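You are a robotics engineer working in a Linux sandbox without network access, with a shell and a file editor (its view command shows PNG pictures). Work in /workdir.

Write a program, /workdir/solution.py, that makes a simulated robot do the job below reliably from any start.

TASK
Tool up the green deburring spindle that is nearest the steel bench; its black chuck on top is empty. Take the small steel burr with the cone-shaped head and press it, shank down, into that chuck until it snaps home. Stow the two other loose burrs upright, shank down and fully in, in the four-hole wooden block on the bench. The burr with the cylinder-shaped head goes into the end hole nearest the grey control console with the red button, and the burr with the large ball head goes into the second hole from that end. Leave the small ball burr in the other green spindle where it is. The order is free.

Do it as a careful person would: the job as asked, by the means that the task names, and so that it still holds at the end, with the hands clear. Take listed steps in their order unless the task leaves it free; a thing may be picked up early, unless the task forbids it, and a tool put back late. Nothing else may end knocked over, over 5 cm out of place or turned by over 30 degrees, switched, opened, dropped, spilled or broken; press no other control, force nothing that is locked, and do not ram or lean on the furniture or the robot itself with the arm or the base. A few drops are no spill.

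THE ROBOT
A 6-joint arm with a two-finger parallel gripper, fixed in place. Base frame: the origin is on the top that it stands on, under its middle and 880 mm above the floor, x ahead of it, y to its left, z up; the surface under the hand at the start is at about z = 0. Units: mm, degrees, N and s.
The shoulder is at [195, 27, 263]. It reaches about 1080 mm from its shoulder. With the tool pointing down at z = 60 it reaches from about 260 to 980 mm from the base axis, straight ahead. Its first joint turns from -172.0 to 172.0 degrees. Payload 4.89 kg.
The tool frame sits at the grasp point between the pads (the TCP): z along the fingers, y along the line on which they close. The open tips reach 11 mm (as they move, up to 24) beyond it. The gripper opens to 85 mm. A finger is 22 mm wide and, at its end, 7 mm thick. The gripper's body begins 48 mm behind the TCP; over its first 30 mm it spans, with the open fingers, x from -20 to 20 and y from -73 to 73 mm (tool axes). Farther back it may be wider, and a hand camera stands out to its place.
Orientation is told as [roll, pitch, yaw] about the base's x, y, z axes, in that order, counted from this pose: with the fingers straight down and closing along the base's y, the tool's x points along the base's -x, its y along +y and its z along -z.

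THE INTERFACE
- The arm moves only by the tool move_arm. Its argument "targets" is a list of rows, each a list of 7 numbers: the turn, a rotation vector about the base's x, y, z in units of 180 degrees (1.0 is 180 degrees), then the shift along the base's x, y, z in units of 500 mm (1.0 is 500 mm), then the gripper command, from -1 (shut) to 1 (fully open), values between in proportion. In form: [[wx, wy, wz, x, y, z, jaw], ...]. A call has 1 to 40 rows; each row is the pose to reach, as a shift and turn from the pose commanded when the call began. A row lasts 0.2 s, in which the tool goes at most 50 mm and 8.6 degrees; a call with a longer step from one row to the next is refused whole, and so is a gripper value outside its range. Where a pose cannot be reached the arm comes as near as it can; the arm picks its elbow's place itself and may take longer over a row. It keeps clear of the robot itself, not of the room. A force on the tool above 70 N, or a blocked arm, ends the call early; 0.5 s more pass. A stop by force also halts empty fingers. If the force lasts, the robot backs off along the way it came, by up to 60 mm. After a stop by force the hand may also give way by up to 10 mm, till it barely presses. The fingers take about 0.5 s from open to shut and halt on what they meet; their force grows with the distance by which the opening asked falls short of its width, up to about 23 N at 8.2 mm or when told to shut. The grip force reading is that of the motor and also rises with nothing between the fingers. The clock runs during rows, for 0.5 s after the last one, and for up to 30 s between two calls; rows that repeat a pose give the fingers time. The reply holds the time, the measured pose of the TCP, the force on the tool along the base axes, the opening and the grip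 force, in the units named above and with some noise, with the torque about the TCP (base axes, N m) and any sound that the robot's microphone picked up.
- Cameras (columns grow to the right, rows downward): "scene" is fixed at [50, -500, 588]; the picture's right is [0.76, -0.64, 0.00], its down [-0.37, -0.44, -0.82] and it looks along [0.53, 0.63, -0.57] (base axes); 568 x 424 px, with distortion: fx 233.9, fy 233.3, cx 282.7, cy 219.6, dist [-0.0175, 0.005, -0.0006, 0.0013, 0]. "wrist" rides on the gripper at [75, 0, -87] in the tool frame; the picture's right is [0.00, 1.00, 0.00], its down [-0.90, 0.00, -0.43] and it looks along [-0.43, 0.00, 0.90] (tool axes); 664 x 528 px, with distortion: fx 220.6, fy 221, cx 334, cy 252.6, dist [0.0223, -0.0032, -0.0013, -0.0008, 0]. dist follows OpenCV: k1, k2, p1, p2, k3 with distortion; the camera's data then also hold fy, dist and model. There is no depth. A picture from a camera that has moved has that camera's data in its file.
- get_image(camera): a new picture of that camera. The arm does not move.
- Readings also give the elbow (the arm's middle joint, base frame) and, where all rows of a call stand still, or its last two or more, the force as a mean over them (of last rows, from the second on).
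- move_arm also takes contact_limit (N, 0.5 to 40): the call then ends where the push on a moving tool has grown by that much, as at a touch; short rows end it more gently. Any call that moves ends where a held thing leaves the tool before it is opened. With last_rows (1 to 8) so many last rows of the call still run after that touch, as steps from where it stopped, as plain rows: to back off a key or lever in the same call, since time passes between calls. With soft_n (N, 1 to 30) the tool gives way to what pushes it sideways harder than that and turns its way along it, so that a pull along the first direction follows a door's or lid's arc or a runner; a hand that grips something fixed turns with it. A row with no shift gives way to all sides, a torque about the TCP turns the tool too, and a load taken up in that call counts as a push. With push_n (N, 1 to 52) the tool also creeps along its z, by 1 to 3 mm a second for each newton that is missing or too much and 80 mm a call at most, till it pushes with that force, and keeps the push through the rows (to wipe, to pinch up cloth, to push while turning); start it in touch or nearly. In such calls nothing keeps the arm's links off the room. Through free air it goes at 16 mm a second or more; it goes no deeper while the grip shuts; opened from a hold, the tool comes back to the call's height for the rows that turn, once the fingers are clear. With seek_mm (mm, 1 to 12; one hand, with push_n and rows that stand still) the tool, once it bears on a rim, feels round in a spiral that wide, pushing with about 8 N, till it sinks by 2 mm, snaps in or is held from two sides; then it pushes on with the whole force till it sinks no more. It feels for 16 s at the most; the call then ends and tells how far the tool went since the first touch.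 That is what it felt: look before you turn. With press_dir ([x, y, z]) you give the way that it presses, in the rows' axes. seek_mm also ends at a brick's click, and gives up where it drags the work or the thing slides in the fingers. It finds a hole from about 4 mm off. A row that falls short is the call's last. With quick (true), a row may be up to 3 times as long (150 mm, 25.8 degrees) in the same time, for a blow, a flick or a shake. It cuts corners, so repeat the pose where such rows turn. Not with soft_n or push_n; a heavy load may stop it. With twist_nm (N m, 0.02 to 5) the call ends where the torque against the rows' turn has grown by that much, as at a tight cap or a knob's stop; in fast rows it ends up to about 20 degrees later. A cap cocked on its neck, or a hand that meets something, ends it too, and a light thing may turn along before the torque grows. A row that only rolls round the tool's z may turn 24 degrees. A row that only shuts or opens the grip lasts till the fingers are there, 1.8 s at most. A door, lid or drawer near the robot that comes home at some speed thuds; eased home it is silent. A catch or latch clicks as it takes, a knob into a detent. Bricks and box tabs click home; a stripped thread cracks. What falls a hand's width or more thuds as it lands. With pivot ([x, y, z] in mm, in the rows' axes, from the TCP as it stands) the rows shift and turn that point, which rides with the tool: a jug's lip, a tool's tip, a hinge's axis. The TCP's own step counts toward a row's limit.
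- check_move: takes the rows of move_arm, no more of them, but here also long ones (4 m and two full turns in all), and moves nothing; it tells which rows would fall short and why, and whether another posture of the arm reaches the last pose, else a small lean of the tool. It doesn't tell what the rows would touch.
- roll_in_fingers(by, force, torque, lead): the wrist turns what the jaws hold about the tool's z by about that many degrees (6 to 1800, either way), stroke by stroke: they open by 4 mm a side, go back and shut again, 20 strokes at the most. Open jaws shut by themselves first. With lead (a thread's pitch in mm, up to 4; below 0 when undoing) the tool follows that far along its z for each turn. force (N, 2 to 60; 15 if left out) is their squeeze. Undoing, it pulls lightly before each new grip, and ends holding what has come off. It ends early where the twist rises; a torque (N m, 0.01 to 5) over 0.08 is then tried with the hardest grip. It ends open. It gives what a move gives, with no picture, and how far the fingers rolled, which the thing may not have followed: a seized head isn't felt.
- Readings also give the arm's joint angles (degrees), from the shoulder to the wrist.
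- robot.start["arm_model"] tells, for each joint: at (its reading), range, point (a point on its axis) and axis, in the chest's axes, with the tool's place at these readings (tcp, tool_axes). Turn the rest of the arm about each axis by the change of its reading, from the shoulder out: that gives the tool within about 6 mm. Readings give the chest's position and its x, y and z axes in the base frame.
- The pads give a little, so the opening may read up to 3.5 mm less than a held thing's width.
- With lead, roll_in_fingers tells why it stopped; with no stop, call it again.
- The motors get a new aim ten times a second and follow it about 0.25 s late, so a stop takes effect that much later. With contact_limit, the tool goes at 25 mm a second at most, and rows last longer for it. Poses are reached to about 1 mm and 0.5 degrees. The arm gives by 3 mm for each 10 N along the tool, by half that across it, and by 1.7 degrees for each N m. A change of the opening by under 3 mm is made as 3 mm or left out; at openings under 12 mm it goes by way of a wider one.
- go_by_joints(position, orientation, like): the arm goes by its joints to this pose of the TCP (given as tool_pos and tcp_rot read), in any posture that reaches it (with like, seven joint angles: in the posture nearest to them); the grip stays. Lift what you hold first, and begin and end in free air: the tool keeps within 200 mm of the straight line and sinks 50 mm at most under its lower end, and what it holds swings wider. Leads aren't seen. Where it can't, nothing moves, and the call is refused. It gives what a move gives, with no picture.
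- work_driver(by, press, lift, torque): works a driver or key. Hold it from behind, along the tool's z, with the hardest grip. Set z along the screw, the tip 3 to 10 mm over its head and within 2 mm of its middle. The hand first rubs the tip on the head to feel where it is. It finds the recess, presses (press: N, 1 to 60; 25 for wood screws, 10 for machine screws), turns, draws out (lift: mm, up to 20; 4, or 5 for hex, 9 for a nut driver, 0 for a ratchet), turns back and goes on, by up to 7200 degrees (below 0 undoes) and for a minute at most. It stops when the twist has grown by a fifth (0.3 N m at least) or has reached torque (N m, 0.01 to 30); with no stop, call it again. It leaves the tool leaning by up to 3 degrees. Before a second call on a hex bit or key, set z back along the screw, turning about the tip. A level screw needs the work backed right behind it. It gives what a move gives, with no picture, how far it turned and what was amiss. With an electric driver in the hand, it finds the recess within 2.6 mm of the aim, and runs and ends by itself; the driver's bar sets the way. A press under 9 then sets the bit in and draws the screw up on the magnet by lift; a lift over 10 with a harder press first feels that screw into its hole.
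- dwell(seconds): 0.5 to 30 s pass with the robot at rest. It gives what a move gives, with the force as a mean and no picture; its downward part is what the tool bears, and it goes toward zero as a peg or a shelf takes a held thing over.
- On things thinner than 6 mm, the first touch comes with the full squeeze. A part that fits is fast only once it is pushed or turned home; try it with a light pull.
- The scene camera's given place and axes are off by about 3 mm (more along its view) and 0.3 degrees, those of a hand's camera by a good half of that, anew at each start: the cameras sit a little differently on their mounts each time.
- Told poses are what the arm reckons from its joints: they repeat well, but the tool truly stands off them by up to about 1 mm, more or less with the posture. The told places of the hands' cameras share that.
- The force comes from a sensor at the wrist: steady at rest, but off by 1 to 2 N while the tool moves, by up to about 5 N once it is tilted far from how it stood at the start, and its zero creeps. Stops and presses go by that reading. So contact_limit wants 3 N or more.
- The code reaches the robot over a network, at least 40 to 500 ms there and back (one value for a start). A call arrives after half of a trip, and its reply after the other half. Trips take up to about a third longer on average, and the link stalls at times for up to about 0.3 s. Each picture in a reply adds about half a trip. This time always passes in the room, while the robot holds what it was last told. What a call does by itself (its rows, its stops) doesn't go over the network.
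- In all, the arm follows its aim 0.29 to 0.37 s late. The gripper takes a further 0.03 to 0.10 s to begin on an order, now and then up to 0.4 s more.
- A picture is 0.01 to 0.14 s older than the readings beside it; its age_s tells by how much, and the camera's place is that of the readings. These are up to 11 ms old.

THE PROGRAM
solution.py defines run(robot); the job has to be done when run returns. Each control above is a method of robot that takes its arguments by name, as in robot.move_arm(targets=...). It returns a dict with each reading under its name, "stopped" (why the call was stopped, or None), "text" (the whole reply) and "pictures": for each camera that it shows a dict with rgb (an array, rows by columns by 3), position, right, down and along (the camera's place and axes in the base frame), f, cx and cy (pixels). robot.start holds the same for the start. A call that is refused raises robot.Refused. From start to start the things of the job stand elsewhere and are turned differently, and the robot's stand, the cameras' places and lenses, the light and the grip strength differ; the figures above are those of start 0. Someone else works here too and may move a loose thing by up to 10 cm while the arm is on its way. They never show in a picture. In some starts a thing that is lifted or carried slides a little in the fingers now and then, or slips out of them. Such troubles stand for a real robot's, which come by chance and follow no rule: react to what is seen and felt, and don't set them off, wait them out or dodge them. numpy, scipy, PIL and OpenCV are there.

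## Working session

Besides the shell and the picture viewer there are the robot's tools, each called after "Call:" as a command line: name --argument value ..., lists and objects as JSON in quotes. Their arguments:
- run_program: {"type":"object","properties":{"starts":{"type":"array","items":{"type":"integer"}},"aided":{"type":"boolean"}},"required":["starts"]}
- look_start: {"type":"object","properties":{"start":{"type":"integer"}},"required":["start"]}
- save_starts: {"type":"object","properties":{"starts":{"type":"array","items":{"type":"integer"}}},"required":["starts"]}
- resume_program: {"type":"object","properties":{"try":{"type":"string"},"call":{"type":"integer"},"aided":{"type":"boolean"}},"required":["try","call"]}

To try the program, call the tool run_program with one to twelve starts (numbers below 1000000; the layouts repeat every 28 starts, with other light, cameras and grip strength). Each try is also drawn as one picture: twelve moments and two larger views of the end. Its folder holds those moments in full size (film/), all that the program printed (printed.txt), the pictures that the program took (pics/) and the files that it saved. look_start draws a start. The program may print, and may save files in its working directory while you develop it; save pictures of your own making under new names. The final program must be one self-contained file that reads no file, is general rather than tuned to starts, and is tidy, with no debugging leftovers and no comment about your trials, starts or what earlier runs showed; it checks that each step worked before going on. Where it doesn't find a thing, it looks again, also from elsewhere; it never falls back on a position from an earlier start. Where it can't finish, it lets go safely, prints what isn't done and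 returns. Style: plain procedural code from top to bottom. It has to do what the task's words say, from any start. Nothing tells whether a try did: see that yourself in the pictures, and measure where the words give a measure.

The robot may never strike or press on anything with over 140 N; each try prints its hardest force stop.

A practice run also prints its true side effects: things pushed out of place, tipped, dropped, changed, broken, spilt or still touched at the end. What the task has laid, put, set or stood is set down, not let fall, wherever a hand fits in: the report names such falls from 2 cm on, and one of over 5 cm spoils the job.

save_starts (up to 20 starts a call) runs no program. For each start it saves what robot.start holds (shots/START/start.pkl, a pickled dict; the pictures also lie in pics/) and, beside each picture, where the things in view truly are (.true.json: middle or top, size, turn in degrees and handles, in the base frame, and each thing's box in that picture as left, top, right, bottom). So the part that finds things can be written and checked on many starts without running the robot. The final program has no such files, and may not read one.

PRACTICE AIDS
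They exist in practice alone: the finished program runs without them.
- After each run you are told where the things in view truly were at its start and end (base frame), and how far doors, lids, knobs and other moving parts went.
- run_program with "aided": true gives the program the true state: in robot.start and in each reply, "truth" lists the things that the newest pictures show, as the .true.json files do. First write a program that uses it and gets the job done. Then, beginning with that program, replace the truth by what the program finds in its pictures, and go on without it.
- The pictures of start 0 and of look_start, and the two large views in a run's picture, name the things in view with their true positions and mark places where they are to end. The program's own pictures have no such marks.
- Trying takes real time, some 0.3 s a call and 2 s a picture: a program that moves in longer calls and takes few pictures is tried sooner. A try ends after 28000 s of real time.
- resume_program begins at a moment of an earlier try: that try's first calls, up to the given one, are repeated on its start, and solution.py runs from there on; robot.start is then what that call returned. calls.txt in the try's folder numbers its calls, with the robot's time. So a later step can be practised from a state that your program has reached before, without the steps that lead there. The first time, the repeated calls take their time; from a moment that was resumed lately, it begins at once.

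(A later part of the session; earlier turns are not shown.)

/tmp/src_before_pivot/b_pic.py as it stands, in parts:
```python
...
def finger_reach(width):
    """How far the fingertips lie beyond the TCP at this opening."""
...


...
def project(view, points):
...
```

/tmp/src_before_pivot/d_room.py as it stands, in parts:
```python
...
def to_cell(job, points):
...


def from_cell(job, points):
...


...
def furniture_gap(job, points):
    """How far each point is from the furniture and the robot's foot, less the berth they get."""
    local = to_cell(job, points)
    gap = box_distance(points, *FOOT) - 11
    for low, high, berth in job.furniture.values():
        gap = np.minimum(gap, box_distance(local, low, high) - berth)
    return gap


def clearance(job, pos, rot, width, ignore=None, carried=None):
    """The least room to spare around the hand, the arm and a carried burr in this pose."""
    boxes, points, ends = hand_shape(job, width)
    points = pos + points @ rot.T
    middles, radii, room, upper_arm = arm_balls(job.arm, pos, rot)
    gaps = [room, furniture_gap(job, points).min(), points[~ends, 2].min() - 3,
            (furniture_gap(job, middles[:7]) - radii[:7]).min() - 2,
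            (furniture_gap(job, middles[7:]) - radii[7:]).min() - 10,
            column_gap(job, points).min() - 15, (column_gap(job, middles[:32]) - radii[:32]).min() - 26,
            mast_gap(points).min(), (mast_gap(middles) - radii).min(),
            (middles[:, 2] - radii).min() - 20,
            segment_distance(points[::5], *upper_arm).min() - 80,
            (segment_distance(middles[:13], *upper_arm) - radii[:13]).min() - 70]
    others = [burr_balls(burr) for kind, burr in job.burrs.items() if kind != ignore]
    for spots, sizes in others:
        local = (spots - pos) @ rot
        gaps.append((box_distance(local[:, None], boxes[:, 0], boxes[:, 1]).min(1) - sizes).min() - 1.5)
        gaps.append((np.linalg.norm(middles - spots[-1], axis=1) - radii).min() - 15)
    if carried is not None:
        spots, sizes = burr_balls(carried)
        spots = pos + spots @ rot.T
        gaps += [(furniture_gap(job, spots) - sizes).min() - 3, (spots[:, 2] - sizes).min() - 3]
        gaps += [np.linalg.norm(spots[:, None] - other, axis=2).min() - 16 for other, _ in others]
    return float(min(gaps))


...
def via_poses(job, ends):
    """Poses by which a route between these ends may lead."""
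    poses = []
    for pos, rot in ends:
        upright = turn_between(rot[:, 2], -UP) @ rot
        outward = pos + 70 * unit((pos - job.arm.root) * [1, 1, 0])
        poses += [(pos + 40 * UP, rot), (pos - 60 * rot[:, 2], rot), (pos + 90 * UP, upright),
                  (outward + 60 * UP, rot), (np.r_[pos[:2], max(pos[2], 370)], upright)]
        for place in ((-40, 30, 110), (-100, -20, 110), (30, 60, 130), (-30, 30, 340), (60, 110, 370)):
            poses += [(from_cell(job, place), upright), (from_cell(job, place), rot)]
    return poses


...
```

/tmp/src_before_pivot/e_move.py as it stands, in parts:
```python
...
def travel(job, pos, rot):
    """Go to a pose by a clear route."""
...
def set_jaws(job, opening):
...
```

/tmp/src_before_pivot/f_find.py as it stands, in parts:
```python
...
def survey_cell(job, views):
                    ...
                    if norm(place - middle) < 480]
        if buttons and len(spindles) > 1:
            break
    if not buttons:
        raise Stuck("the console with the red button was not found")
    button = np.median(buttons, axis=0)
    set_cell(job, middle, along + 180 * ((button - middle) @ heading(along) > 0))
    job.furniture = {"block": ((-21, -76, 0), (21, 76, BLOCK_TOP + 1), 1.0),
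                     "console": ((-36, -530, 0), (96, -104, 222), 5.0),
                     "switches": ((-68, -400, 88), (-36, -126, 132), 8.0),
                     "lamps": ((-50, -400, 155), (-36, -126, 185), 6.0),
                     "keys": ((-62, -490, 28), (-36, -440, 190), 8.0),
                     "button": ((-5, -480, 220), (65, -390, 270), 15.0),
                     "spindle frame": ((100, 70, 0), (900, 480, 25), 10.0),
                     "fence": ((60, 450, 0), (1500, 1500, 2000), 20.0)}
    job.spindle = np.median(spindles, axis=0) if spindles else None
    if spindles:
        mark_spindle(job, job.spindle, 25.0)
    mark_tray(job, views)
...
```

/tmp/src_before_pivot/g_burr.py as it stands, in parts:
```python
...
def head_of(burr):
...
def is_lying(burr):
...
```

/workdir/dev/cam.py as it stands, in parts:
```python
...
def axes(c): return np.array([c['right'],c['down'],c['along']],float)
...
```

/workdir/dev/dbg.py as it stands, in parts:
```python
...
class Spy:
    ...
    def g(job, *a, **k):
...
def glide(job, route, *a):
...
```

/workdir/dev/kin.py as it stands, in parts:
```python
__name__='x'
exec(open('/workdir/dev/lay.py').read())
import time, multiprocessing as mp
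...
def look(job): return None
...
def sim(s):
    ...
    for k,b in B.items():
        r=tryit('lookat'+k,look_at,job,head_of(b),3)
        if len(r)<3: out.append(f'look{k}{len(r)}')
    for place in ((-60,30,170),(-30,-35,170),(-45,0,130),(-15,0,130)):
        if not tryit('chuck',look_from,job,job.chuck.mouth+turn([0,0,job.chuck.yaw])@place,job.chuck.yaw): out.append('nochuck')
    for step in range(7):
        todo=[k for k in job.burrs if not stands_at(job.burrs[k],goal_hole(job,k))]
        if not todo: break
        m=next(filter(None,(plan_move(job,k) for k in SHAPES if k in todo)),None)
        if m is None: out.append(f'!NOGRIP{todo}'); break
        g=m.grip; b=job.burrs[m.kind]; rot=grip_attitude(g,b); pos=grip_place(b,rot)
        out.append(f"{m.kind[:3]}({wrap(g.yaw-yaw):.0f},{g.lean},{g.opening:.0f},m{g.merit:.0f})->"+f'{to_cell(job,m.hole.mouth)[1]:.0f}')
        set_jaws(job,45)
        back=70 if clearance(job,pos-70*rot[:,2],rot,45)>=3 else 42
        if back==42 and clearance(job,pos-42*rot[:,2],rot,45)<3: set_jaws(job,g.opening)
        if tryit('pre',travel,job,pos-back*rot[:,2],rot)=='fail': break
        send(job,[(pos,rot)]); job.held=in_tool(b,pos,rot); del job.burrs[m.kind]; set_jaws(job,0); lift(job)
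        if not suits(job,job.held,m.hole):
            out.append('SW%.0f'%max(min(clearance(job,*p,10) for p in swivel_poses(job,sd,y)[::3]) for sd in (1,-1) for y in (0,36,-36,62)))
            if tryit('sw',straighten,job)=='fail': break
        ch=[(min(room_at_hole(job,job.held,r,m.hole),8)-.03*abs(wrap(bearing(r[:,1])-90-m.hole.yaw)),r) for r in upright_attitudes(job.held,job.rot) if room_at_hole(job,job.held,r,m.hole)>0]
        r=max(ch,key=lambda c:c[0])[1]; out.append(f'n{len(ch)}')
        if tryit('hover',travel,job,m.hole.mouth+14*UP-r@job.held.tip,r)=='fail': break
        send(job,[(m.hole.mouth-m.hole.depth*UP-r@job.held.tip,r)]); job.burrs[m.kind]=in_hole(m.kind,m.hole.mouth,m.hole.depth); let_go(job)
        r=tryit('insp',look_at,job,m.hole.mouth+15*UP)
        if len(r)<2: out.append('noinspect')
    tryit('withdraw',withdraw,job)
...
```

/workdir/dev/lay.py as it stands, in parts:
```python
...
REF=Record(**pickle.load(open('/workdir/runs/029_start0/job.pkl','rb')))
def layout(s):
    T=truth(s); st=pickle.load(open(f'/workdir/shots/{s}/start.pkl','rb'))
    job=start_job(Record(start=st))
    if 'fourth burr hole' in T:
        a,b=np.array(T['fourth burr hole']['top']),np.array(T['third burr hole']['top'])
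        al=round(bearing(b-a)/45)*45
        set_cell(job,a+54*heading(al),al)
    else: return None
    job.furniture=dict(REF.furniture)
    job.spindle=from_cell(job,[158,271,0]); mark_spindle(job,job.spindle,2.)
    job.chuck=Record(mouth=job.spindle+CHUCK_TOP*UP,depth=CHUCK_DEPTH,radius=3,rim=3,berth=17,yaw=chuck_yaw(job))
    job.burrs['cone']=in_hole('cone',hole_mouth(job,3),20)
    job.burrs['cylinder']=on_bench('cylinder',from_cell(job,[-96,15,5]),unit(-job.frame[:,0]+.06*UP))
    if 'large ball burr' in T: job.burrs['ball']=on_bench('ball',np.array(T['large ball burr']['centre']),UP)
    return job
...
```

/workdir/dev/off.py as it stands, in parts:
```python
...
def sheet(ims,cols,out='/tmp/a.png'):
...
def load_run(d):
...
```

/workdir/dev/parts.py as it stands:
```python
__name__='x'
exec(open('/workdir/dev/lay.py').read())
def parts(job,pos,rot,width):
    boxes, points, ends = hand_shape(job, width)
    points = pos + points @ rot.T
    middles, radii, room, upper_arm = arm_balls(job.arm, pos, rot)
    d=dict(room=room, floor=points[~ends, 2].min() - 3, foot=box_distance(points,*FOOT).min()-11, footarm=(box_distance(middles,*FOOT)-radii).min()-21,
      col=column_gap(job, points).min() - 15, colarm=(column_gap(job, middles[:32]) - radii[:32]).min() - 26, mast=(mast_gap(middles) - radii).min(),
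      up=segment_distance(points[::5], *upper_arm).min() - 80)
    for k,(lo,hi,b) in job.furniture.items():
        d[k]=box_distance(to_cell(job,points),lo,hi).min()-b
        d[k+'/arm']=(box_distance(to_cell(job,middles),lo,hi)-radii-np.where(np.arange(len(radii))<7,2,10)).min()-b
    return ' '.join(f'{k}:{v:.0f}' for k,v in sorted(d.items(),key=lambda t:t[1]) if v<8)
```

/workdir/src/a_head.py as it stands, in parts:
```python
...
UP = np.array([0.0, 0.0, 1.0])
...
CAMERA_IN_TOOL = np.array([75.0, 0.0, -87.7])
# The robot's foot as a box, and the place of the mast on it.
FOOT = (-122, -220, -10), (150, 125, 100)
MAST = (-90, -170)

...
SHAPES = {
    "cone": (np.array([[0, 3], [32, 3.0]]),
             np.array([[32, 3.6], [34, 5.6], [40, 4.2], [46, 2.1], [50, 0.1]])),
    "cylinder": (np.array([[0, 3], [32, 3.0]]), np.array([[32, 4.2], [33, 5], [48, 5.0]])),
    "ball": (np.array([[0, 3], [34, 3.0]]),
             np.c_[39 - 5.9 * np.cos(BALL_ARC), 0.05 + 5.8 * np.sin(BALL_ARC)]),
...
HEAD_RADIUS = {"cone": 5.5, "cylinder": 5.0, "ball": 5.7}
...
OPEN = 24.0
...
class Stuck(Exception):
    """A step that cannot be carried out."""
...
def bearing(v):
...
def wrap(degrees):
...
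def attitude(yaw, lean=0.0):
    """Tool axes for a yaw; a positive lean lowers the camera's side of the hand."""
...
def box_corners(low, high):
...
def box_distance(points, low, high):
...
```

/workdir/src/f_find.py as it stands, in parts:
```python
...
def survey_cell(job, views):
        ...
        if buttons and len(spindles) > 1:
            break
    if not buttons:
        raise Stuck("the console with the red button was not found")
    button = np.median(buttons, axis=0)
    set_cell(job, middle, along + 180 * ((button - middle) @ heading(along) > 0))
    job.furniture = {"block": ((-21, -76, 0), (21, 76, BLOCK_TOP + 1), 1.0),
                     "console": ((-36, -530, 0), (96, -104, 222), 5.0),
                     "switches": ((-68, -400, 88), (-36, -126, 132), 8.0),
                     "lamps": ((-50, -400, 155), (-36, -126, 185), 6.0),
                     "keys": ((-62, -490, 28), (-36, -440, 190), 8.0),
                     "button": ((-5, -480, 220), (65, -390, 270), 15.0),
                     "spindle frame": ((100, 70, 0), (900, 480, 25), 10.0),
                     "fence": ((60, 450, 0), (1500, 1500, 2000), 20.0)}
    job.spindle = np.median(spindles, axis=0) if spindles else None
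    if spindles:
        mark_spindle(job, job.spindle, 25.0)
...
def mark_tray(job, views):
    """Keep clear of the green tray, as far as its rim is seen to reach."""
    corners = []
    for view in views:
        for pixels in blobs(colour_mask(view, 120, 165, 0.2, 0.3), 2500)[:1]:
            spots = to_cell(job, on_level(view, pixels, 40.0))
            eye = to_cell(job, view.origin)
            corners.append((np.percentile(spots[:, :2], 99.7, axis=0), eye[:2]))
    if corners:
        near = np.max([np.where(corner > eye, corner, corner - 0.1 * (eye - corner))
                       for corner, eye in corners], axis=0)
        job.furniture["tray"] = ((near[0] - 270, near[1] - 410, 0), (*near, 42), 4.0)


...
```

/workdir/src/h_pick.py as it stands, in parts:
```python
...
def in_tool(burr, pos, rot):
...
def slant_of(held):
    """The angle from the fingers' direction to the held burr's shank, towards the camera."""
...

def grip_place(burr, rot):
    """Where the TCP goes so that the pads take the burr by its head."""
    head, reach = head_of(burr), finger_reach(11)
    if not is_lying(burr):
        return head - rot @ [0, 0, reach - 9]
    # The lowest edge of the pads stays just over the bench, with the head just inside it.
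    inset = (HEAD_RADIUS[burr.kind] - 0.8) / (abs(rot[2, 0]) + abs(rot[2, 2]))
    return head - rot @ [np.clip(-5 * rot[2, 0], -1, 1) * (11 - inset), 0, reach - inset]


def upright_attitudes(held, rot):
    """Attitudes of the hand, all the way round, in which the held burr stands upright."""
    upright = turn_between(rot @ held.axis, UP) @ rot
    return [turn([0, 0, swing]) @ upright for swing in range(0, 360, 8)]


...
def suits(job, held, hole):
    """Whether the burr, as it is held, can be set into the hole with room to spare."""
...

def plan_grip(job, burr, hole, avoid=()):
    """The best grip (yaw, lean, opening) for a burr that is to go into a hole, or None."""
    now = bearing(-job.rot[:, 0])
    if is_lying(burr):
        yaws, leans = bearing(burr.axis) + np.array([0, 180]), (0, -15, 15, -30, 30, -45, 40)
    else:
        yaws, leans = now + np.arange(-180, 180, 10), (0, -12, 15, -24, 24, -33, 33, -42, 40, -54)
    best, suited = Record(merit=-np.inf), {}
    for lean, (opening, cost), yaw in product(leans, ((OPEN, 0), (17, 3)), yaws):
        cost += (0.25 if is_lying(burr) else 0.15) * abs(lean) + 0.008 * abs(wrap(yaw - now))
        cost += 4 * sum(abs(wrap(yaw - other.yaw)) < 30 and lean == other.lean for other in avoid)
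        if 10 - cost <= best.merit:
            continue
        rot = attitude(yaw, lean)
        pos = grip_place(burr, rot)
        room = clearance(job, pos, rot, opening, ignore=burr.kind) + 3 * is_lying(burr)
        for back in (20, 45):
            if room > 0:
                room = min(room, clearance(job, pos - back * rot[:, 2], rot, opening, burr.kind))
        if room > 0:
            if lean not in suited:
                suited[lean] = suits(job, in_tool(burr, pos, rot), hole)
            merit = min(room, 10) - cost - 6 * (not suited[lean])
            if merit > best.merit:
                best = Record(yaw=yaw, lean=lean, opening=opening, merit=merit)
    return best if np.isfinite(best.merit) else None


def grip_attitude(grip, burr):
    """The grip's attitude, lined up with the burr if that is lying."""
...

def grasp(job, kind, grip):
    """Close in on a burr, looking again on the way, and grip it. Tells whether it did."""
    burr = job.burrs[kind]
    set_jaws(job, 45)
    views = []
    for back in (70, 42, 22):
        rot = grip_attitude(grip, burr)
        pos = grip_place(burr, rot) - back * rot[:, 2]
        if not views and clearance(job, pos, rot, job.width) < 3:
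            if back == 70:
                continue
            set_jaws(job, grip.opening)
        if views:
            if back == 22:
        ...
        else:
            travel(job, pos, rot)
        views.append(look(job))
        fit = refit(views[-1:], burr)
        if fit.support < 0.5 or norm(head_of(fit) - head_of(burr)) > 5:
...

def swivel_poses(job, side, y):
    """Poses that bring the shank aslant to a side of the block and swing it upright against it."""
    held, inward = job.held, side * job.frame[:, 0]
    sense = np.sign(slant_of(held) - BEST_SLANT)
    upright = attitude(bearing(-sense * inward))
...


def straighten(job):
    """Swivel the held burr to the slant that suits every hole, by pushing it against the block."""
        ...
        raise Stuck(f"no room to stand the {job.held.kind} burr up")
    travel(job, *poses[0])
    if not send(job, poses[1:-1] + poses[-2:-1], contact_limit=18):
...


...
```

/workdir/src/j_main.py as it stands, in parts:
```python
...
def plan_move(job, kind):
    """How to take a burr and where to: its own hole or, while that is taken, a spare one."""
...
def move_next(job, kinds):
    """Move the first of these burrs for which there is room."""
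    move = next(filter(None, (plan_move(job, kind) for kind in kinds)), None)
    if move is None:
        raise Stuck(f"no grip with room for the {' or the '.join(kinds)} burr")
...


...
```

View /tmp/a.png

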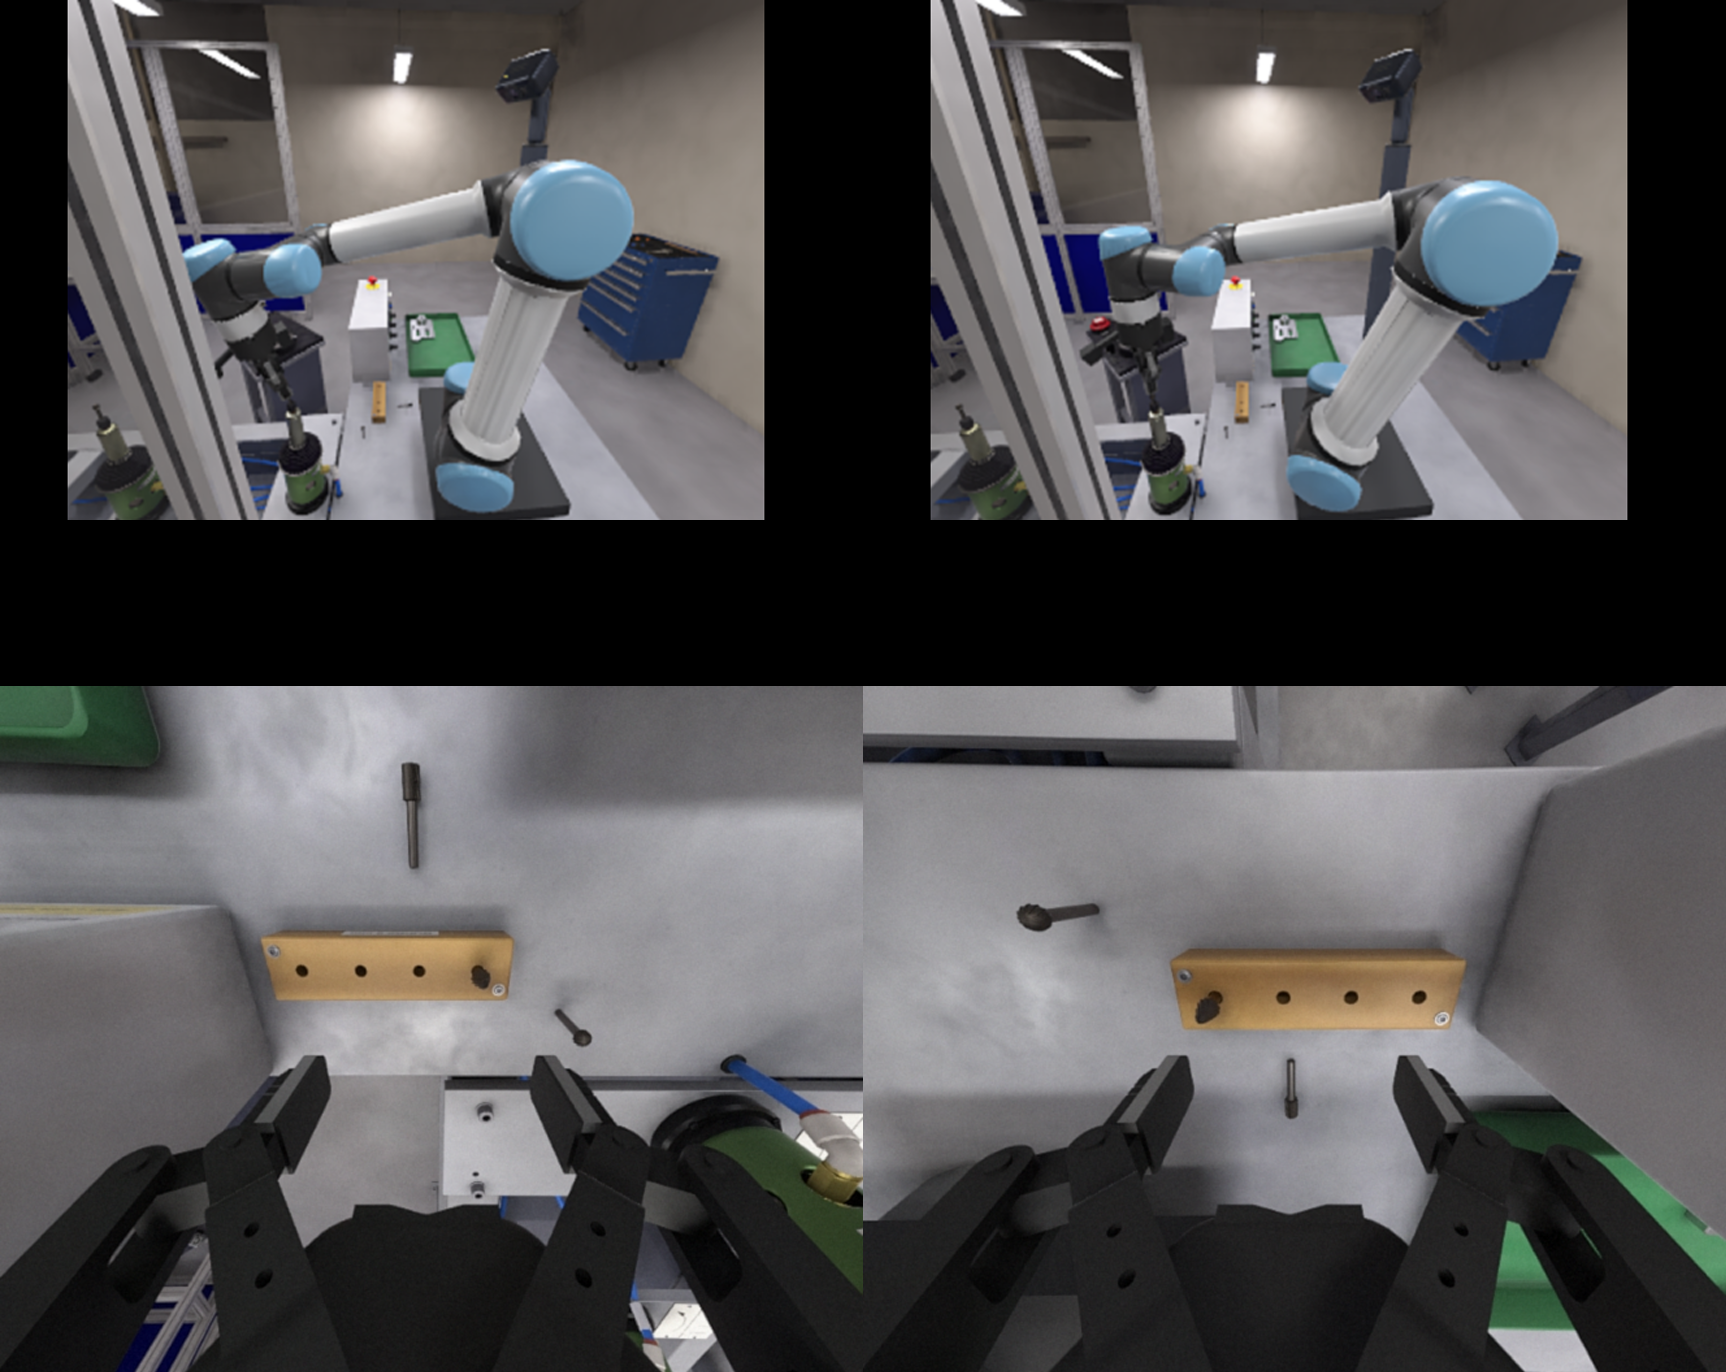

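```bash
cd /workdir && python3 - <<'E'
p='src/a_head.py'; s=open(p).read()
s=s.replace('''# The robot's foot as a box, and the place of the mast on it.
FOOT = (-122, -220, -10), (150, 125, 100)
''','''# The robot's plate and the room under it as boxes, and the place of the mast on the plate.
PLATE = (-122, -220, 75), (150, 125, 100)
PEDESTAL = (-82, -180, -10), (110, 85, 75)
''')
open(p,'w').write(s)
p='src/d_room.py'; s=open(p).read()
s=s.replace("gap = box_distance(points, *FOOT) - 11","gap = np.minimum(box_distance(points, *PLATE), box_distance(points, *PEDESTAL)) - 6")
s=s.replace("            (middles[:, 2] - radii).min() - 20,\n","            (middles[:, 2] - radii).min() - 20, (box_distance(middles, *PLATE) - radii).min() - 22,\n")
s=s.replace("from the furniture and the robot's foot","from the furniture and the robot's stand")
open(p,'w').write(s)
p='src/f_find.py'; s=open(p).read()
s=s.replace('''        job.furniture["tray"] = ((near[0] - 270, near[1] - 410, 0), (*near, 42), 4.0)
''','''        x, y = near
        job.furniture.update({"tray's side": ((x - 22, y - 410, 0), (x, y, 42), 4.0),
                              "tray's end": ((x - 270, y - 22, 0), (x, y, 42), 4.0),
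                              "tray's floor": ((x - 270, y - 410, 0), (x, y, 8), 4.0),
                              "tray's load": ((x - 270, y - 410, 0), (x - 15, y - 190, 60), 4.0)})
''')
s=s.replace('(-36, -126, 132), 8.0)','(-36, -126, 132), 6.0)')
open(p,'w').write(s)
p='src/h_pick.py'; s=open(p).read()
a=s.index('def grip_place'); b=s.index('def upright_attitudes')
s=s[:a]+'''def grip_pose(grip, burr):
    """The pose in which the pads take the burr by its head."""
    head, reach = head_of(burr), finger_reach(11)
    if not is_lying(burr):
        rot = attitude(grip.yaw, grip.lean)
        return head - rot @ [grip.shift, 0, reach - 9], rot
    # The lowest edge of the pads stays just over the bench, with the head just inside it.
    rot = attitude(grip.yaw + (bearing(burr.axis) - grip.yaw + 90) % 180 - 90, grip.lean)
    inset = (HEAD_RADIUS[burr.kind] - 0.8) / (abs(rot[2, 0]) + abs(rot[2, 2]))
    return head - rot @ [np.sign(grip.lean) * (11 - inset), 0, reach - inset], rot


'''+s[b:]
a=s.index('def plan_grip'); b=s.index('def grasp')
s=s[:a]+'''def handling_cost(job, held, hole):
    """How much it counts against a grip that the burr has to be swivelled in it afterwards."""
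    if suits(job, held, hole):
        return 0
    return 6 if plan_swivel(job, held) else np.inf


def plan_grip(job, burr, hole, avoid=()):
    """The best grip for a burr that is to go into a hole, or None."""
    now = bearing(-job.rot[:, 0])
    if is_lying(burr):
        choices = product((0, -15, 15, -30, 30, -45), (0,), bearing(burr.axis) + np.array([0, 180]))
    else:
        choices = product((0, -12, 15, -24, 24, -33, 33, -42, 40, 45, -54), (0, -5, 5),
                          now + np.arange(-180, 180, 10))
    best, costs = Record(merit=-np.inf), {}
    for (lean, shift, yaw), opening in product(choices, (OPEN, 17)):
        grip = Record(yaw=yaw, lean=lean, shift=shift, opening=opening)
        cost = 0.15 * abs(lean) + 0.6 * abs(shift) + 0.4 * (OPEN - opening)
        cost += 0.008 * abs(wrap(yaw - now))
        cost += 4 * sum(abs(wrap(yaw - other.yaw)) < 30 and lean == other.lean for other in avoid)
        if 10 - cost <= best.merit:
            continue
        pos, rot = grip_pose(grip, burr)
        room = clearance(job, pos, rot, opening, burr.kind) + 3 * is_lying(burr)
        if room > 0:
            room = min(room, clearance(job, pos - 24 * rot[:, 2], rot, opening, burr.kind), 10)
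        if room > 0:
            held = in_tool(burr, pos, rot)
            slant = round(slant_of(held))
            if slant not in costs:
                costs[slant] = handling_cost(job, held, hole)
            grip.room, grip.merit = room, room - cost - costs[slant]
            best = max(best, grip, key=lambda grip: grip.merit)
    return best if np.isfinite(best.merit) else None


'''+s[b:]
a=s.index('    burr = job.burrs[kind]\n    set_jaws(job, 45)'); b=s.index('        views.append(look(job))\n        fit')
s=s[:a]+'''    burr, views = job.burrs[kind], []
    for back, opening in ((70, 45), (42, 45), (42, grip.opening), (22, grip.opening)):
        pos, rot = grip_pose(grip, burr)
        pos = pos - back * rot[:, 2]
        if back > 22 and (len(views) > 1 or clearance(job, pos, rot, opening) < 3):
            continue
        set_jaws(job, opening)
        if views:
            glide(job, [(pos, rot)], 15.0)
        else:
            travel(job, pos, rot)
'''+s[b:]
s=s.replace('''    rot = grip_attitude(grip, burr)
    pos = grip_place(burr, rot)
    if is_lying(burr):''','''    pos, rot = grip_pose(grip, burr)
    if is_lying(burr):''')
s=s.replace('''def swivel_poses(job, side, y):''','''def swivel_poses(job, held, side, y):''').replace("    held, inward = job.held, side * job.frame[:, 0]\n","    inward = side * job.frame[:, 0]\n")
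a=s.index('def straighten'); b=s.index('    travel(job, *poses[0])')
s=s[:a]+'''def plan_swivel(job, held):
    """The poses of the swivel that has the most room, or None."""
    ways = [swivel_poses(job, held, side, y) for side in (1, -1) for y in (0, 36, -36, 62)]
    rooms = [min(10, *(clearance(job, *pose, 11, held.kind) for pose in way[::3])) for way in ways]
    return ways[np.argmax(rooms)] if max(rooms) > 0 else None


def straighten(job):
    """Swivel the held burr to the slant that suits every hole, by pushing it against the block."""
    poses = plan_swivel(job, job.held)
    if poses is None:
        raise Stuck(f"no room to stand the {job.held.kind} burr up")
'''+s[b:]
open(p,'w').write(s)
p='src/j_main.py'; s=open(p).read()
s=s.replace('''    """Move the first of these burrs for which there is room."""
    move = next(filter(None, (plan_move(job, kind) for kind in kinds)), None)
''','''    """Move that one of these burrs for which there is the best grip."""
    moves = filter(None, (plan_move(job, kind) for kind in kinds))
    move = max(moves, key=lambda move: move.grip.merit, default=None)
''')
open(p,'w').write(s)
p='dev/kin.py'; s=open(p).read()
s=s.replace("m=next(filter(None,(plan_move(job,k) for k in SHAPES if k in todo)),None)","m=max(filter(None,(plan_move(job,k) for k in SHAPES if k in todo)),key=lambda m:m.grip.merit,default=None)")
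s=s.replace("rot=grip_attitude(g,b); pos=grip_place(b,rot)","pos,rot=grip_pose(g,b)")
s=s.replace("{g.opening:.0f},m{g.merit:.0f})","{g.shift},{g.opening:.0f},r{g.room:.0f})")
s=s.replace("swivel_poses(job,sd,y)","swivel_poses(job,job.held,sd,y)")
s=s.replace("""        set_jaws(job,45)
        back=70 if clearance(job,pos-70*rot[:,2],rot,45)>=3 else 42
        if back==42 and clearance(job,pos-42*rot[:,2],rot,45)<3: set_jaws(job,g.opening)
""","""        back,op=next((bk,op) for bk,op in ((70,45),(42,45),(42,g.opening),(22,g.opening)) if bk==22 or clearance(job,pos-bk*rot[:,2],rot,op)>=3); set_jaws(job,op)
        if back!=70: out.append(f'b{back}')
""")
open(p,'w').write(s)
p='dev/lay.py'; s=open(p).read()
s=s.replace("    job.furniture=dict(REF.furniture)\n","""    job.furniture=dict(REF.furniture); del job.furniture['tray']; x,y=-104,-110
    job.furniture['switches']=(*job.furniture['switches'][:2],6.)
    job.furniture.update({"tray's side": ((x - 22, y - 410, 0), (x, y, 42), 4.0), "tray's end": ((x - 270, y - 22, 0), (x, y, 42), 4.0), "tray's floor": ((x - 270, y - 410, 0), (x, y, 8), 4.0), "tray's load": ((x - 270, y - 410, 0), (x - 15, y - 190, 60), 4.0)})
""")
open(p,'w').write(s)
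E
time (seq 0 27 | xargs -P 2 -n 2 env OMP_NUM_THREADS=1 python3 dev/kin.py | sort -n)
```

```text
0 bal(-110,-12,0,24,r10)->-18 n31 cyl(0,0,0,24,r10)->-54 SW5 n13 con(-92,0,0,24,r3)->271 n43 21s
1 bal(-150,0,0,24,r10)->-18 n34 con(-58,0,0,24,r3)->271 n44 cyl(-180,15,0,24,r10)->-54 SW12 n12 24s
2 bal(-80,-12,0,24,r10)->-18 n32 cyl(0,0,0,24,r10)->-54 SW5 n13 con(-92,0,0,24,r3)->271 n43 22s
3 bal(-110,-12,0,24,r10)->-18 n31 con(-58,0,0,24,r3)->271 n44 cyl(-180,15,0,24,r10)->-54 SW12 n12 21s
4 bal(-150,15,0,24,r10)->-18 n32 cyl(0,0,0,24,r10)->-54 SW5 n13 con(-92,0,0,24,r3)->271 n43 23s
5 bal(-110,0,0,24,r10)->-18 n34 cyl(0,0,0,24,r10)->-54 SW5 n13 con(-92,0,0,24,r3)->271 n44 21s
6 bal(-100,-12,0,24,r10)->-18 n31 cyl(0,0,0,24,r10)->-54 SW5 n13 con(-96,-12,0,24,r1)->271 n19 38s
7 bal(-100,0,0,24,r10)->-18 n35 cyl(0,0,0,24,r10)->-54 SW5 n13 con(-96,-12,0,24,r1)->271 n19 37s
8 bal(-150,0,0,24,r10)->-18 n34 con(-58,0,0,24,r3)->271 n44 cyl(-180,15,0,24,r10)->-54 SW12 n12 24s
9 bal(-120,-12,0,24,r10)->-18 n32 cyl(0,0,0,24,r10)->-54 SW5 n13 con(-92,0,0,24,r3)->271 n43 21s
10 bal(-100,-12,0,24,r10)->-18 n31 cyl(0,0,0,24,r10)->-54 SW5 n13 con(-96,-12,0,24,r1)->271 n19 36s
11 bal(180,0,0,24,r10)->-18 n35 con(-56,0,0,24,r3)->271 n43 cyl(-180,15,0,24,r8)->-54 SW12 n12 18s
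12 bal(-170,0,0,24,r10)->-18 n34 cyl(0,0,0,24,r10)->-54 SW5 n13 con(-92,0,0,24,r3)->271 n43 21s
13 bal(-100,0,0,24,r10)->-18 n35 cyl(0,0,0,24,r10)->-54 SW5 n13 con(-92,0,0,24,r3)->271 n43 21s
14 bal(-120,0,0,24,r9)->-18 n34 cyl(0,0,0,24,r10)->-54 SW5 n13 con(-92,0,0,24,r3)->271 n43 21s
15 bal(160,-12,0,24,r10)->-18 n31 con(-60,0,0,24,r3)->271 n44 cyl(-180,15,0,24,r8)->-54 SW12 n12 18s
16 bal(-100,15,0,24,r10)->-18 n29 con(-56,0,0,24,r3)->271 n44 cyl(-180,15,0,24,r10)->-54 SW12 n12 22s
17 bal(-120,0,0,24,r10)->-18 n34 con(-60,0,0,24,r3)->271 n43 cyl(-180,15,0,24,r10)->-54 SW12 n12 22s
18 bal(-100,-12,0,24,r10)->-18 n31 cyl(0,0,0,24,r10)->-54 SW5 n13 con(-92,0,0,24,r3)->271 n44 22s
19 bal(-100,0,0,24,r7)->-18 n35 cyl(0,0,0,24,r10)->-54 SW5 n13 con(-92,0,0,24,r3)->271 n43 23s
20 bal(-150,15,0,24,r10)->-18 n32 cyl(0,0,0,24,r10)->-54 SW5 n13 con(-92,0,0,24,r3)->271 n43 23s
21 cyl(-180,0,0,24,r10)->-54 SW14 n13 con(-88,0,0,24,r3)->271 n44 bal(178,0,5,24,r5)->-18 n31 33s
22 bal(-100,0,0,24,r10)->-18 n35 cyl(0,0,0,24,r10)->-54 SW5 n13 con(-96,-12,0,24,r1)->271 n19 40s
23 cyl(-180,0,0,24,r10)->-54 SW6 n13 con(-84,0,0,24,r3)->271 n44 bal(14,24,0,17,r1)->-18 b22 n27 !hover:no clear way for the arm !withdraw:no clear way for the arm 57s
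24 bal(-140,0,0,24,r10)->-18 n35 cyl(0,0,0,24,r10)->-54 SW5 n13 con(-92,0,0,24,r3)->271 n44 27s
25 bal(-100,-12,0,24,r10)->-18 n31 cyl(0,0,0,24,r10)->-54 SW5 n13 con(-96,-12,0,24,r1)->271 n19 40s
26 cyl(-180,0,0,24,r10)->-54 SW6 n13 con(-84,0,0,24,r3)->271 n44 29s
27 cyl(-180,0,0,24,r10)->-54 SW14 n13 con(-84,0,0,24,r3)->271 n43 !NOGRIP['ball'] 32s
real	6m46.611s
user	12m39.211s
sys	0m0.863s
```

```bash
cd /workdir && cat > /tmp/t.py <<'E'
exec(open('/workdir/dev/parts.py').read())
ims=[]
def boxes(job,v,k=2,box=None):
    im=cv2.resize((255*(v.rgb[:,:,::-1]/255.)**.7).astype(np.uint8),None,fx=k,fy=k,interpolation=cv2.INTER_CUBIC)
    for n in ('console','switches','lamps'):
        lo,hi,_=job.furniture[n]; C=box_corners(lo,hi)
        for i in range(8):
            for j in range(i):
                if (C[i]!=C[j]).sum()==1:
                    L=from_cell(job,np.linspace(C[i],C[j],30)); L=L[(L-v.origin)@v.axes[2]>20]
                    if len(L)>1: cv2.polylines(im,[((project(v,L)+.5)*k-.5).round().astype(np.int32)],False,(0,255,0),1)
    return im
for d in ('011_start27','011_start23','030_start23'):
    job,V=load_run('runs/'+d) if os.path.exists('runs/'+d+'/job.pkl') else (None,None)
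    if job is None: continue
    job.furniture=layout(0).furniture
    for v in V: print(d,v.meta['n'],to_cell(job,v.origin).round(),round(wrap(bearing(-v.rot[:,0])-bearing(job.frame[:,0]))))
job,V=load_run('runs/029_start6'); job.furniture=layout(0).furniture
sheet([boxes(job,v,1.4) for v in V if v.meta['n'] in (19,21,26,13)],2)
E
python3 /tmp/t.py
```

```text
011_start27 2 [-28.  26. 487.] -50
011_start27 4 [-49.  27. 198.] 0
011_start27 7 [ 58.  18. 169.] -180
011_start27 9 [ -1.  86. 168.] -90
011_start27 11 [-15.  11. 169.] 0
011_start27 13 [-80.  11. 168.] 0
011_start27 15 [-158.  -65.  168.] 50
011_start27 18 [ 10. -24. 168.] 155
011_start27 20 [ 10. -24. 168.] 155
011_start27 23 [-150.  -71.  168.] 55
011_start27 25 [-233. -146.  179.] 5
011_start27 27 [-188.  -19.  179.] -45
011_start27 29 [-50.  65. 168.] 5
011_start27 31 [ 20. 179. 168.] -70
011_start27 33 [ -2. -14. 168.] 55
011_start27 37 [ 92.  48. 168.] 130
011_start27 41 [ -5. -27. 178.] 80
011_start27 43 [-154.  -41.  168.] 30
011_start27 46 [ 40. -30. 168.] 155
011_start27 48 [ 34.  71. 168.] -150
011_start27 50 [199. 117. 169.] -150
011_start27 52 [207.  25. 168.] 161
011_start27 54 [-99. -60. 169.] 160
011_start27 56 [-100.  -59.  168.] 161
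011_start27 59 [-211. -353.  179.] 31
011_start27 61 [-226. -220.  179.] -19
011_start27 63 [-250. -142.  199.] -19
011_start27 65 [-229. -318.  199.] 32
011_start27 67 [-29.  45. 169.] 32
011_start27 69 [ 50.  -5. 169.] 82
011_start27 73 [168.  69. 169.] 162
011_start27 75 [ 70.  53. 169.] -148
011_start27 77 [ -8. 102. 169.] -98
011_start27 79 [ 69.  78. 169.] -98
011_start27 81 [-19.  50. 169.] -48
011_start27 84 [ 80.  45. 199.] 132
011_start27 86 [ 41. 262. 329.] -148
011_start27 88 [-118.   52.  246.] -152
011_start27 90 [-119.   51.  247.] -152
011_start27 92 [-181.  -42.  198.] -52
011_start27 94 [-262. -219.  198.] 3
011_start27 96 [-95.  44. 168.] -47
011_start27 98 [ -7.  73. 168.] -97
011_start27 100 [-179.  -44.  178.] 3
011_start27 102 [-83.  51. 199.] -97
011_start27 105 [-177. -254.  328.] 53
011_start27 107 [-81. -26. 168.] 54
011_start27 111 [ 52. -22. 168.] 128
011_start27 113 [ 92.  71. 168.] -176
011_start27 115 [104. 358. 328.] -151
011_start27 117 [112. 258. 328.] 159
011_start27 119 [207.   7. 168.] 159
011_start27 121 [199.  99. 168.] -151
011_start27 124 [ 48. -50. 168.] 59
011_start27 126 [-58. -32. 168.] 59
011_start27 130 [ 73. -16. 168.] 134
011_start27 132 [104.  81. 168.] -171
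011_start27 136 [-229. -358.  179.] -16
011_start27 138 [-206. -491.  178.] 34
011_start23 2 [-21.  27. 488.] -59
011_start23 4 [-51.  25. 201.] 0
011_start23 7 [ 59.  16. 170.] 180
011_start23 9 [ -2.  86. 170.] -90
011_start23 11 [-15.  10. 170.] 0
011_start23 13 [-80.  10. 170.] 0
011_start23 15 [-193.   18.  170.] 0
011_start23 17 [-160.  -65.  170.] 50
```

View /tmp/a.png

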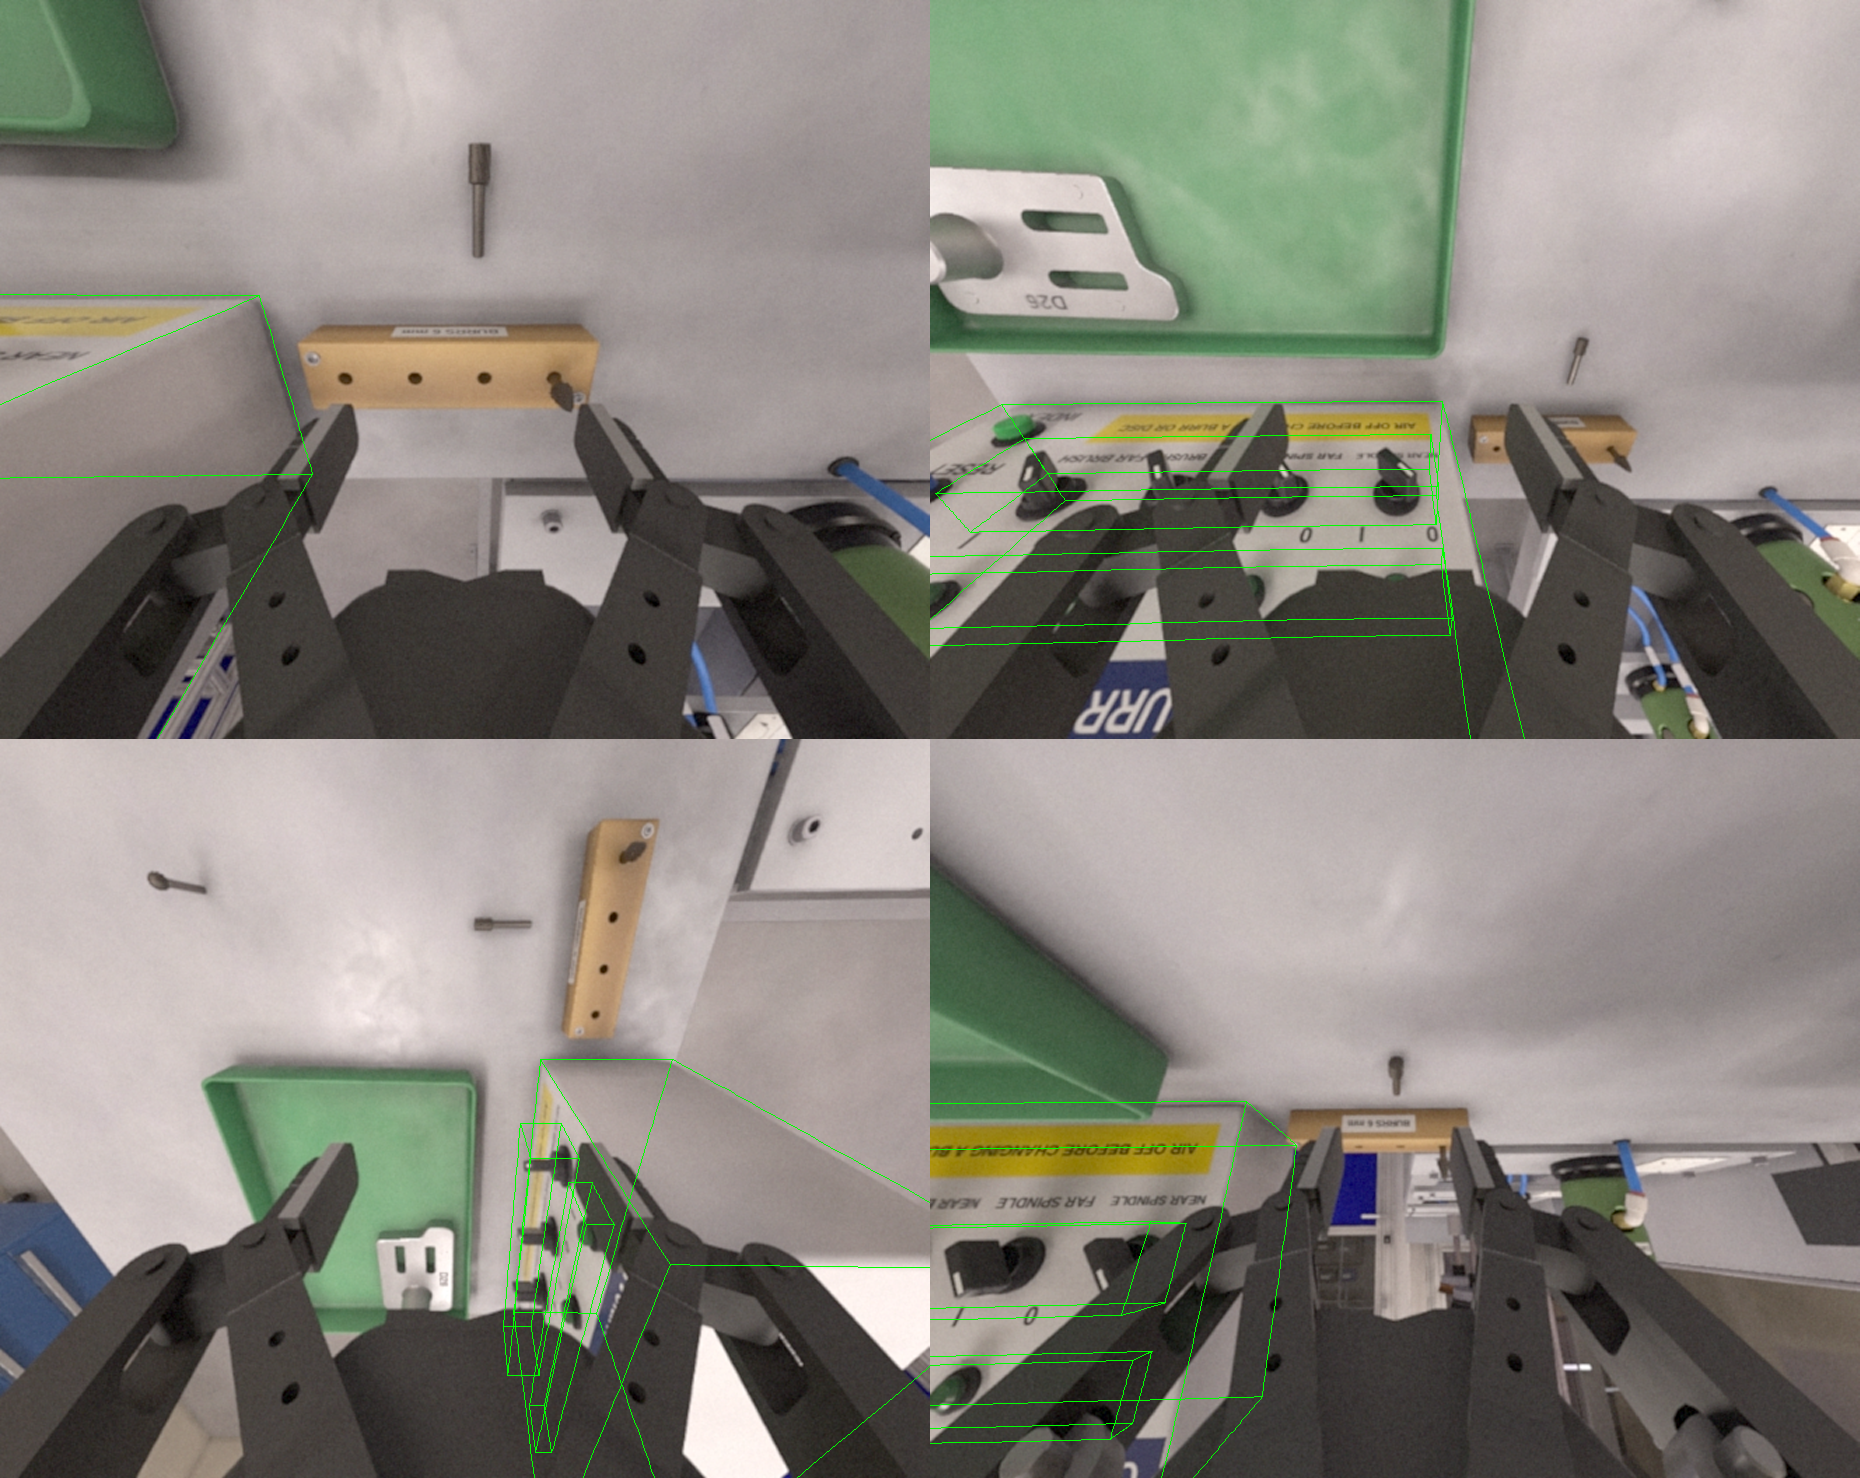

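```bash
cd /workdir && sed -i "s/foot=box_distance(points,\*FOOT).min()-11, footarm=(box_distance(middles,\*FOOT)-radii).min()-21/foot=box_distance(points,*PLATE).min()-6, footarm=(box_distance(middles,*PLATE)-radii).min()-22/" dev/parts.py && python3 - <<'E'
p='/workdir/src/f_find.py'; s=open(p).read()
s=s.replace('"console": ((-36, -530, 0), (96, -104, 222), 5.0)','"console": ((-35, -530, 0), (96, -104, 222), 4.0)')
s=s.replace('"switches": ((-68, -400, 88), (-36, -126, 132), 6.0)','"switches": ((-66, -395, 92), (-35, -130, 128), 5.0)')
s=s.replace('"lamps": ((-50, -400, 155), (-36, -126, 185), 6.0)','"lamps": ((-47, -395, 157), (-35, -130, 183), 4.0)')
s=s.replace('(x - 22, y - 410, 0)','(x - 14, y - 410, 0)').replace('(x - 270, y - 22, 0)','(x - 270, y - 16, 0)')
open(p,'w').write(s)
p='/workdir/dev/lay.py'; s=open(p).read()
s=s.replace("""    job.furniture['switches']=(*job.furniture['switches'][:2],6.)
""","""    job.furniture.update({"console": ((-35, -530, 0), (96, -104, 222), 4.0),"switches": ((-66, -395, 92), (-35, -130, 128), 5.0),"lamps": ((-47, -395, 157), (-35, -130, 183), 4.0)})
""").replace('x - 22','x - 14').replace('y - 22','y - 16')
open(p,'w').write(s)
E
cat > /tmp/t.py <<'E'
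exec(open('/workdir/dev/parts.py').read())
for s in (23,27):
    job=layout(s); b=job.burrs.pop('ball'); job.burrs={}
    print(s)
    for lean in (15,24,33,40,45,50,-42,-54):
        o=[]
        for y in range(-180,180,10):
            if abs(wrap(y-180*(lean<0)))>70: continue
            for sh in (-5,0,5):
                p,r=grip_pose(Record(yaw=y,lean=lean,shift=sh),b)
                o.append((min(clearance(job,p,r,24),clearance(job,p-24*r[:,2],r,24)),y,sh))
        c,y,sh=max(o); p,r=grip_pose(Record(yaw=y,lean=lean,shift=sh),b); print(lean,y,sh,round(c),parts(job,p,r,24),'||',parts(job,p-24*r[:,2],r,24))
E
python3 /tmp/t.py
```

```text
23
15 0 0 3 lamps:3 switches:5 tray's side:6 || lamps:5 tray's side:8 switches:8
24 10 5 2 switches:2 tray's side:6 || mast:2 switches:6 tray's side:7
33 20 5 0 tray's side:1 switches:3 || mast:0 tray's side:3 switches:8
40 20 5 -2 tray's side:1 mast:7 || mast:-2 tray's side:1
45 20 5 0 tray's side:1 || tray's side:-0 mast:-0
50 20 5 -2 tray's side:-0 || tray's side:-2 mast:4
-42 -160 -5 -1 tray's side:1 mast:7 || mast:-1 tray's side:1
-54 -160 -5 -3 tray's side:-1 || tray's side:-3
27
15 0 -5 -17 switches:-17 console:-14 lamps:-4 lamps/arm:3 || switches:-14 lamps:-9 console:-8
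24 0 -5 -7 switches:-7 lamps:-2 console:2 || switches:-5 lamps:-0
33 0 -5 0 switches:0 console:3 || switches:0 mast:7
40 10 -5 -1 switches:-1 console:-0 || switches:2 mast:5
45 10 -5 -1 console:-1 switches:4 tray's side:5 || mast:2 switches:6
50 10 -5 -1 console:-1 tray's side:1 || mast:0
-42 -180 -5 -5 lamps:-5 console:-5 switches:-2 || mast:-2 switches:-1
-54 -170 5 -1 tray's side:-1 console:-1 || mast:1 tray's side:5
```

```bash
cd /workdir && python3 - <<'E'
p='src/h_pick.py'; s=open(p).read()
a=s.index('        room = clearance(job, pos, rot, opening, burr.kind) + 3'); b=s.index('            held = in_tool(burr, pos, rot)\n            slant')
s=s[:a]+'''        room = clearance(job, pos, rot, opening, burr.kind)
        if room > -1.5:
            # The fingertips come near the block in every grip of a burr that stands in it.
            room = min(room + 7 * (burr.floor is not None), 10,
                       clearance(job, pos - 22 * rot[:, 2], rot, opening, burr.kind))
        if room > -1.5:
'''+s[b:]
s=s.replace("now + np.arange(-180, 180, 10))","now + np.array(sorted(range(-180, 180, 6), key=abs)))")
s=s.replace("grip.room, grip.merit = room, room - cost - costs[slant]","grip.room, grip.merit = room, room + 2 * min(room - 2, 0) - cost - costs[slant]")
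open(p,'w').write(s)
p='src/d_room.py'; s=open(p).read()
s=s.replace('''                  (outward + 60 * UP, rot), (np.r_[pos[:2], max(pos[2], 370)], upright)]
''','''                  (outward + 60 * UP, rot), (np.r_[pos[:2], max(pos[2], 370)], upright)]
        poses += [(pos + job.frame @ shift, rot) for shift in ((0, 70, 0), (10, 150, 10), (-12, 0, 40))]
        poses.append((pos + job.frame @ (-30, 20, 70), upright))
''')
open(p,'w').write(s)
p='src/j_main.py'; s=open(p).read()
s=s.replace("key=lambda move: move.grip.merit, default=None)","key=lambda move: move.grip.merit + 3 * (move.kind == \"ball\"), default=None)")
open(p,'w').write(s)
p='dev/kin.py'; s=open(p).read()
s=s.replace("key=lambda m:m.grip.merit,","key=lambda m:m.grip.merit+3*(m.kind=='ball'),")
open(p,'w').write(s)
E
time (echo 23 27 21 6 | xargs -P 2 -n 1 env OMP_NUM_THREADS=1 python3 dev/kin.py | sort -n)
```

```text
6 bal(-100,-12,0,24,r10)->-18 n34 con(-56,-12,0,24,r8)->271 n19 cyl(-180,0,0,24,r10)->-54 SW14 n13 32s
21 con(-150,0,0,24,r10)->271 n44 bal(-178,0,5,24,r6)->-18 n35 cyl(0,0,0,24,r8)->-54 SW17 n13 34s
23 con(-150,0,0,24,r10)->271 n44 cyl(-180,0,0,24,r10)->-54 SW6 n13 bal(0,15,0,24,r3)->-18 n33 73s
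27 con(-150,0,0,24,r10)->271 n44 cyl(-180,0,0,24,r8)->-54 SW14 n13 bal(6,40,-5,24,r1)->-18 b22 SW7 !sw:no clear way for the arm !withdraw:no clear way for the arm 61s
real	1m45.786s
user	3m19.490s
sys	0m0.297s
```

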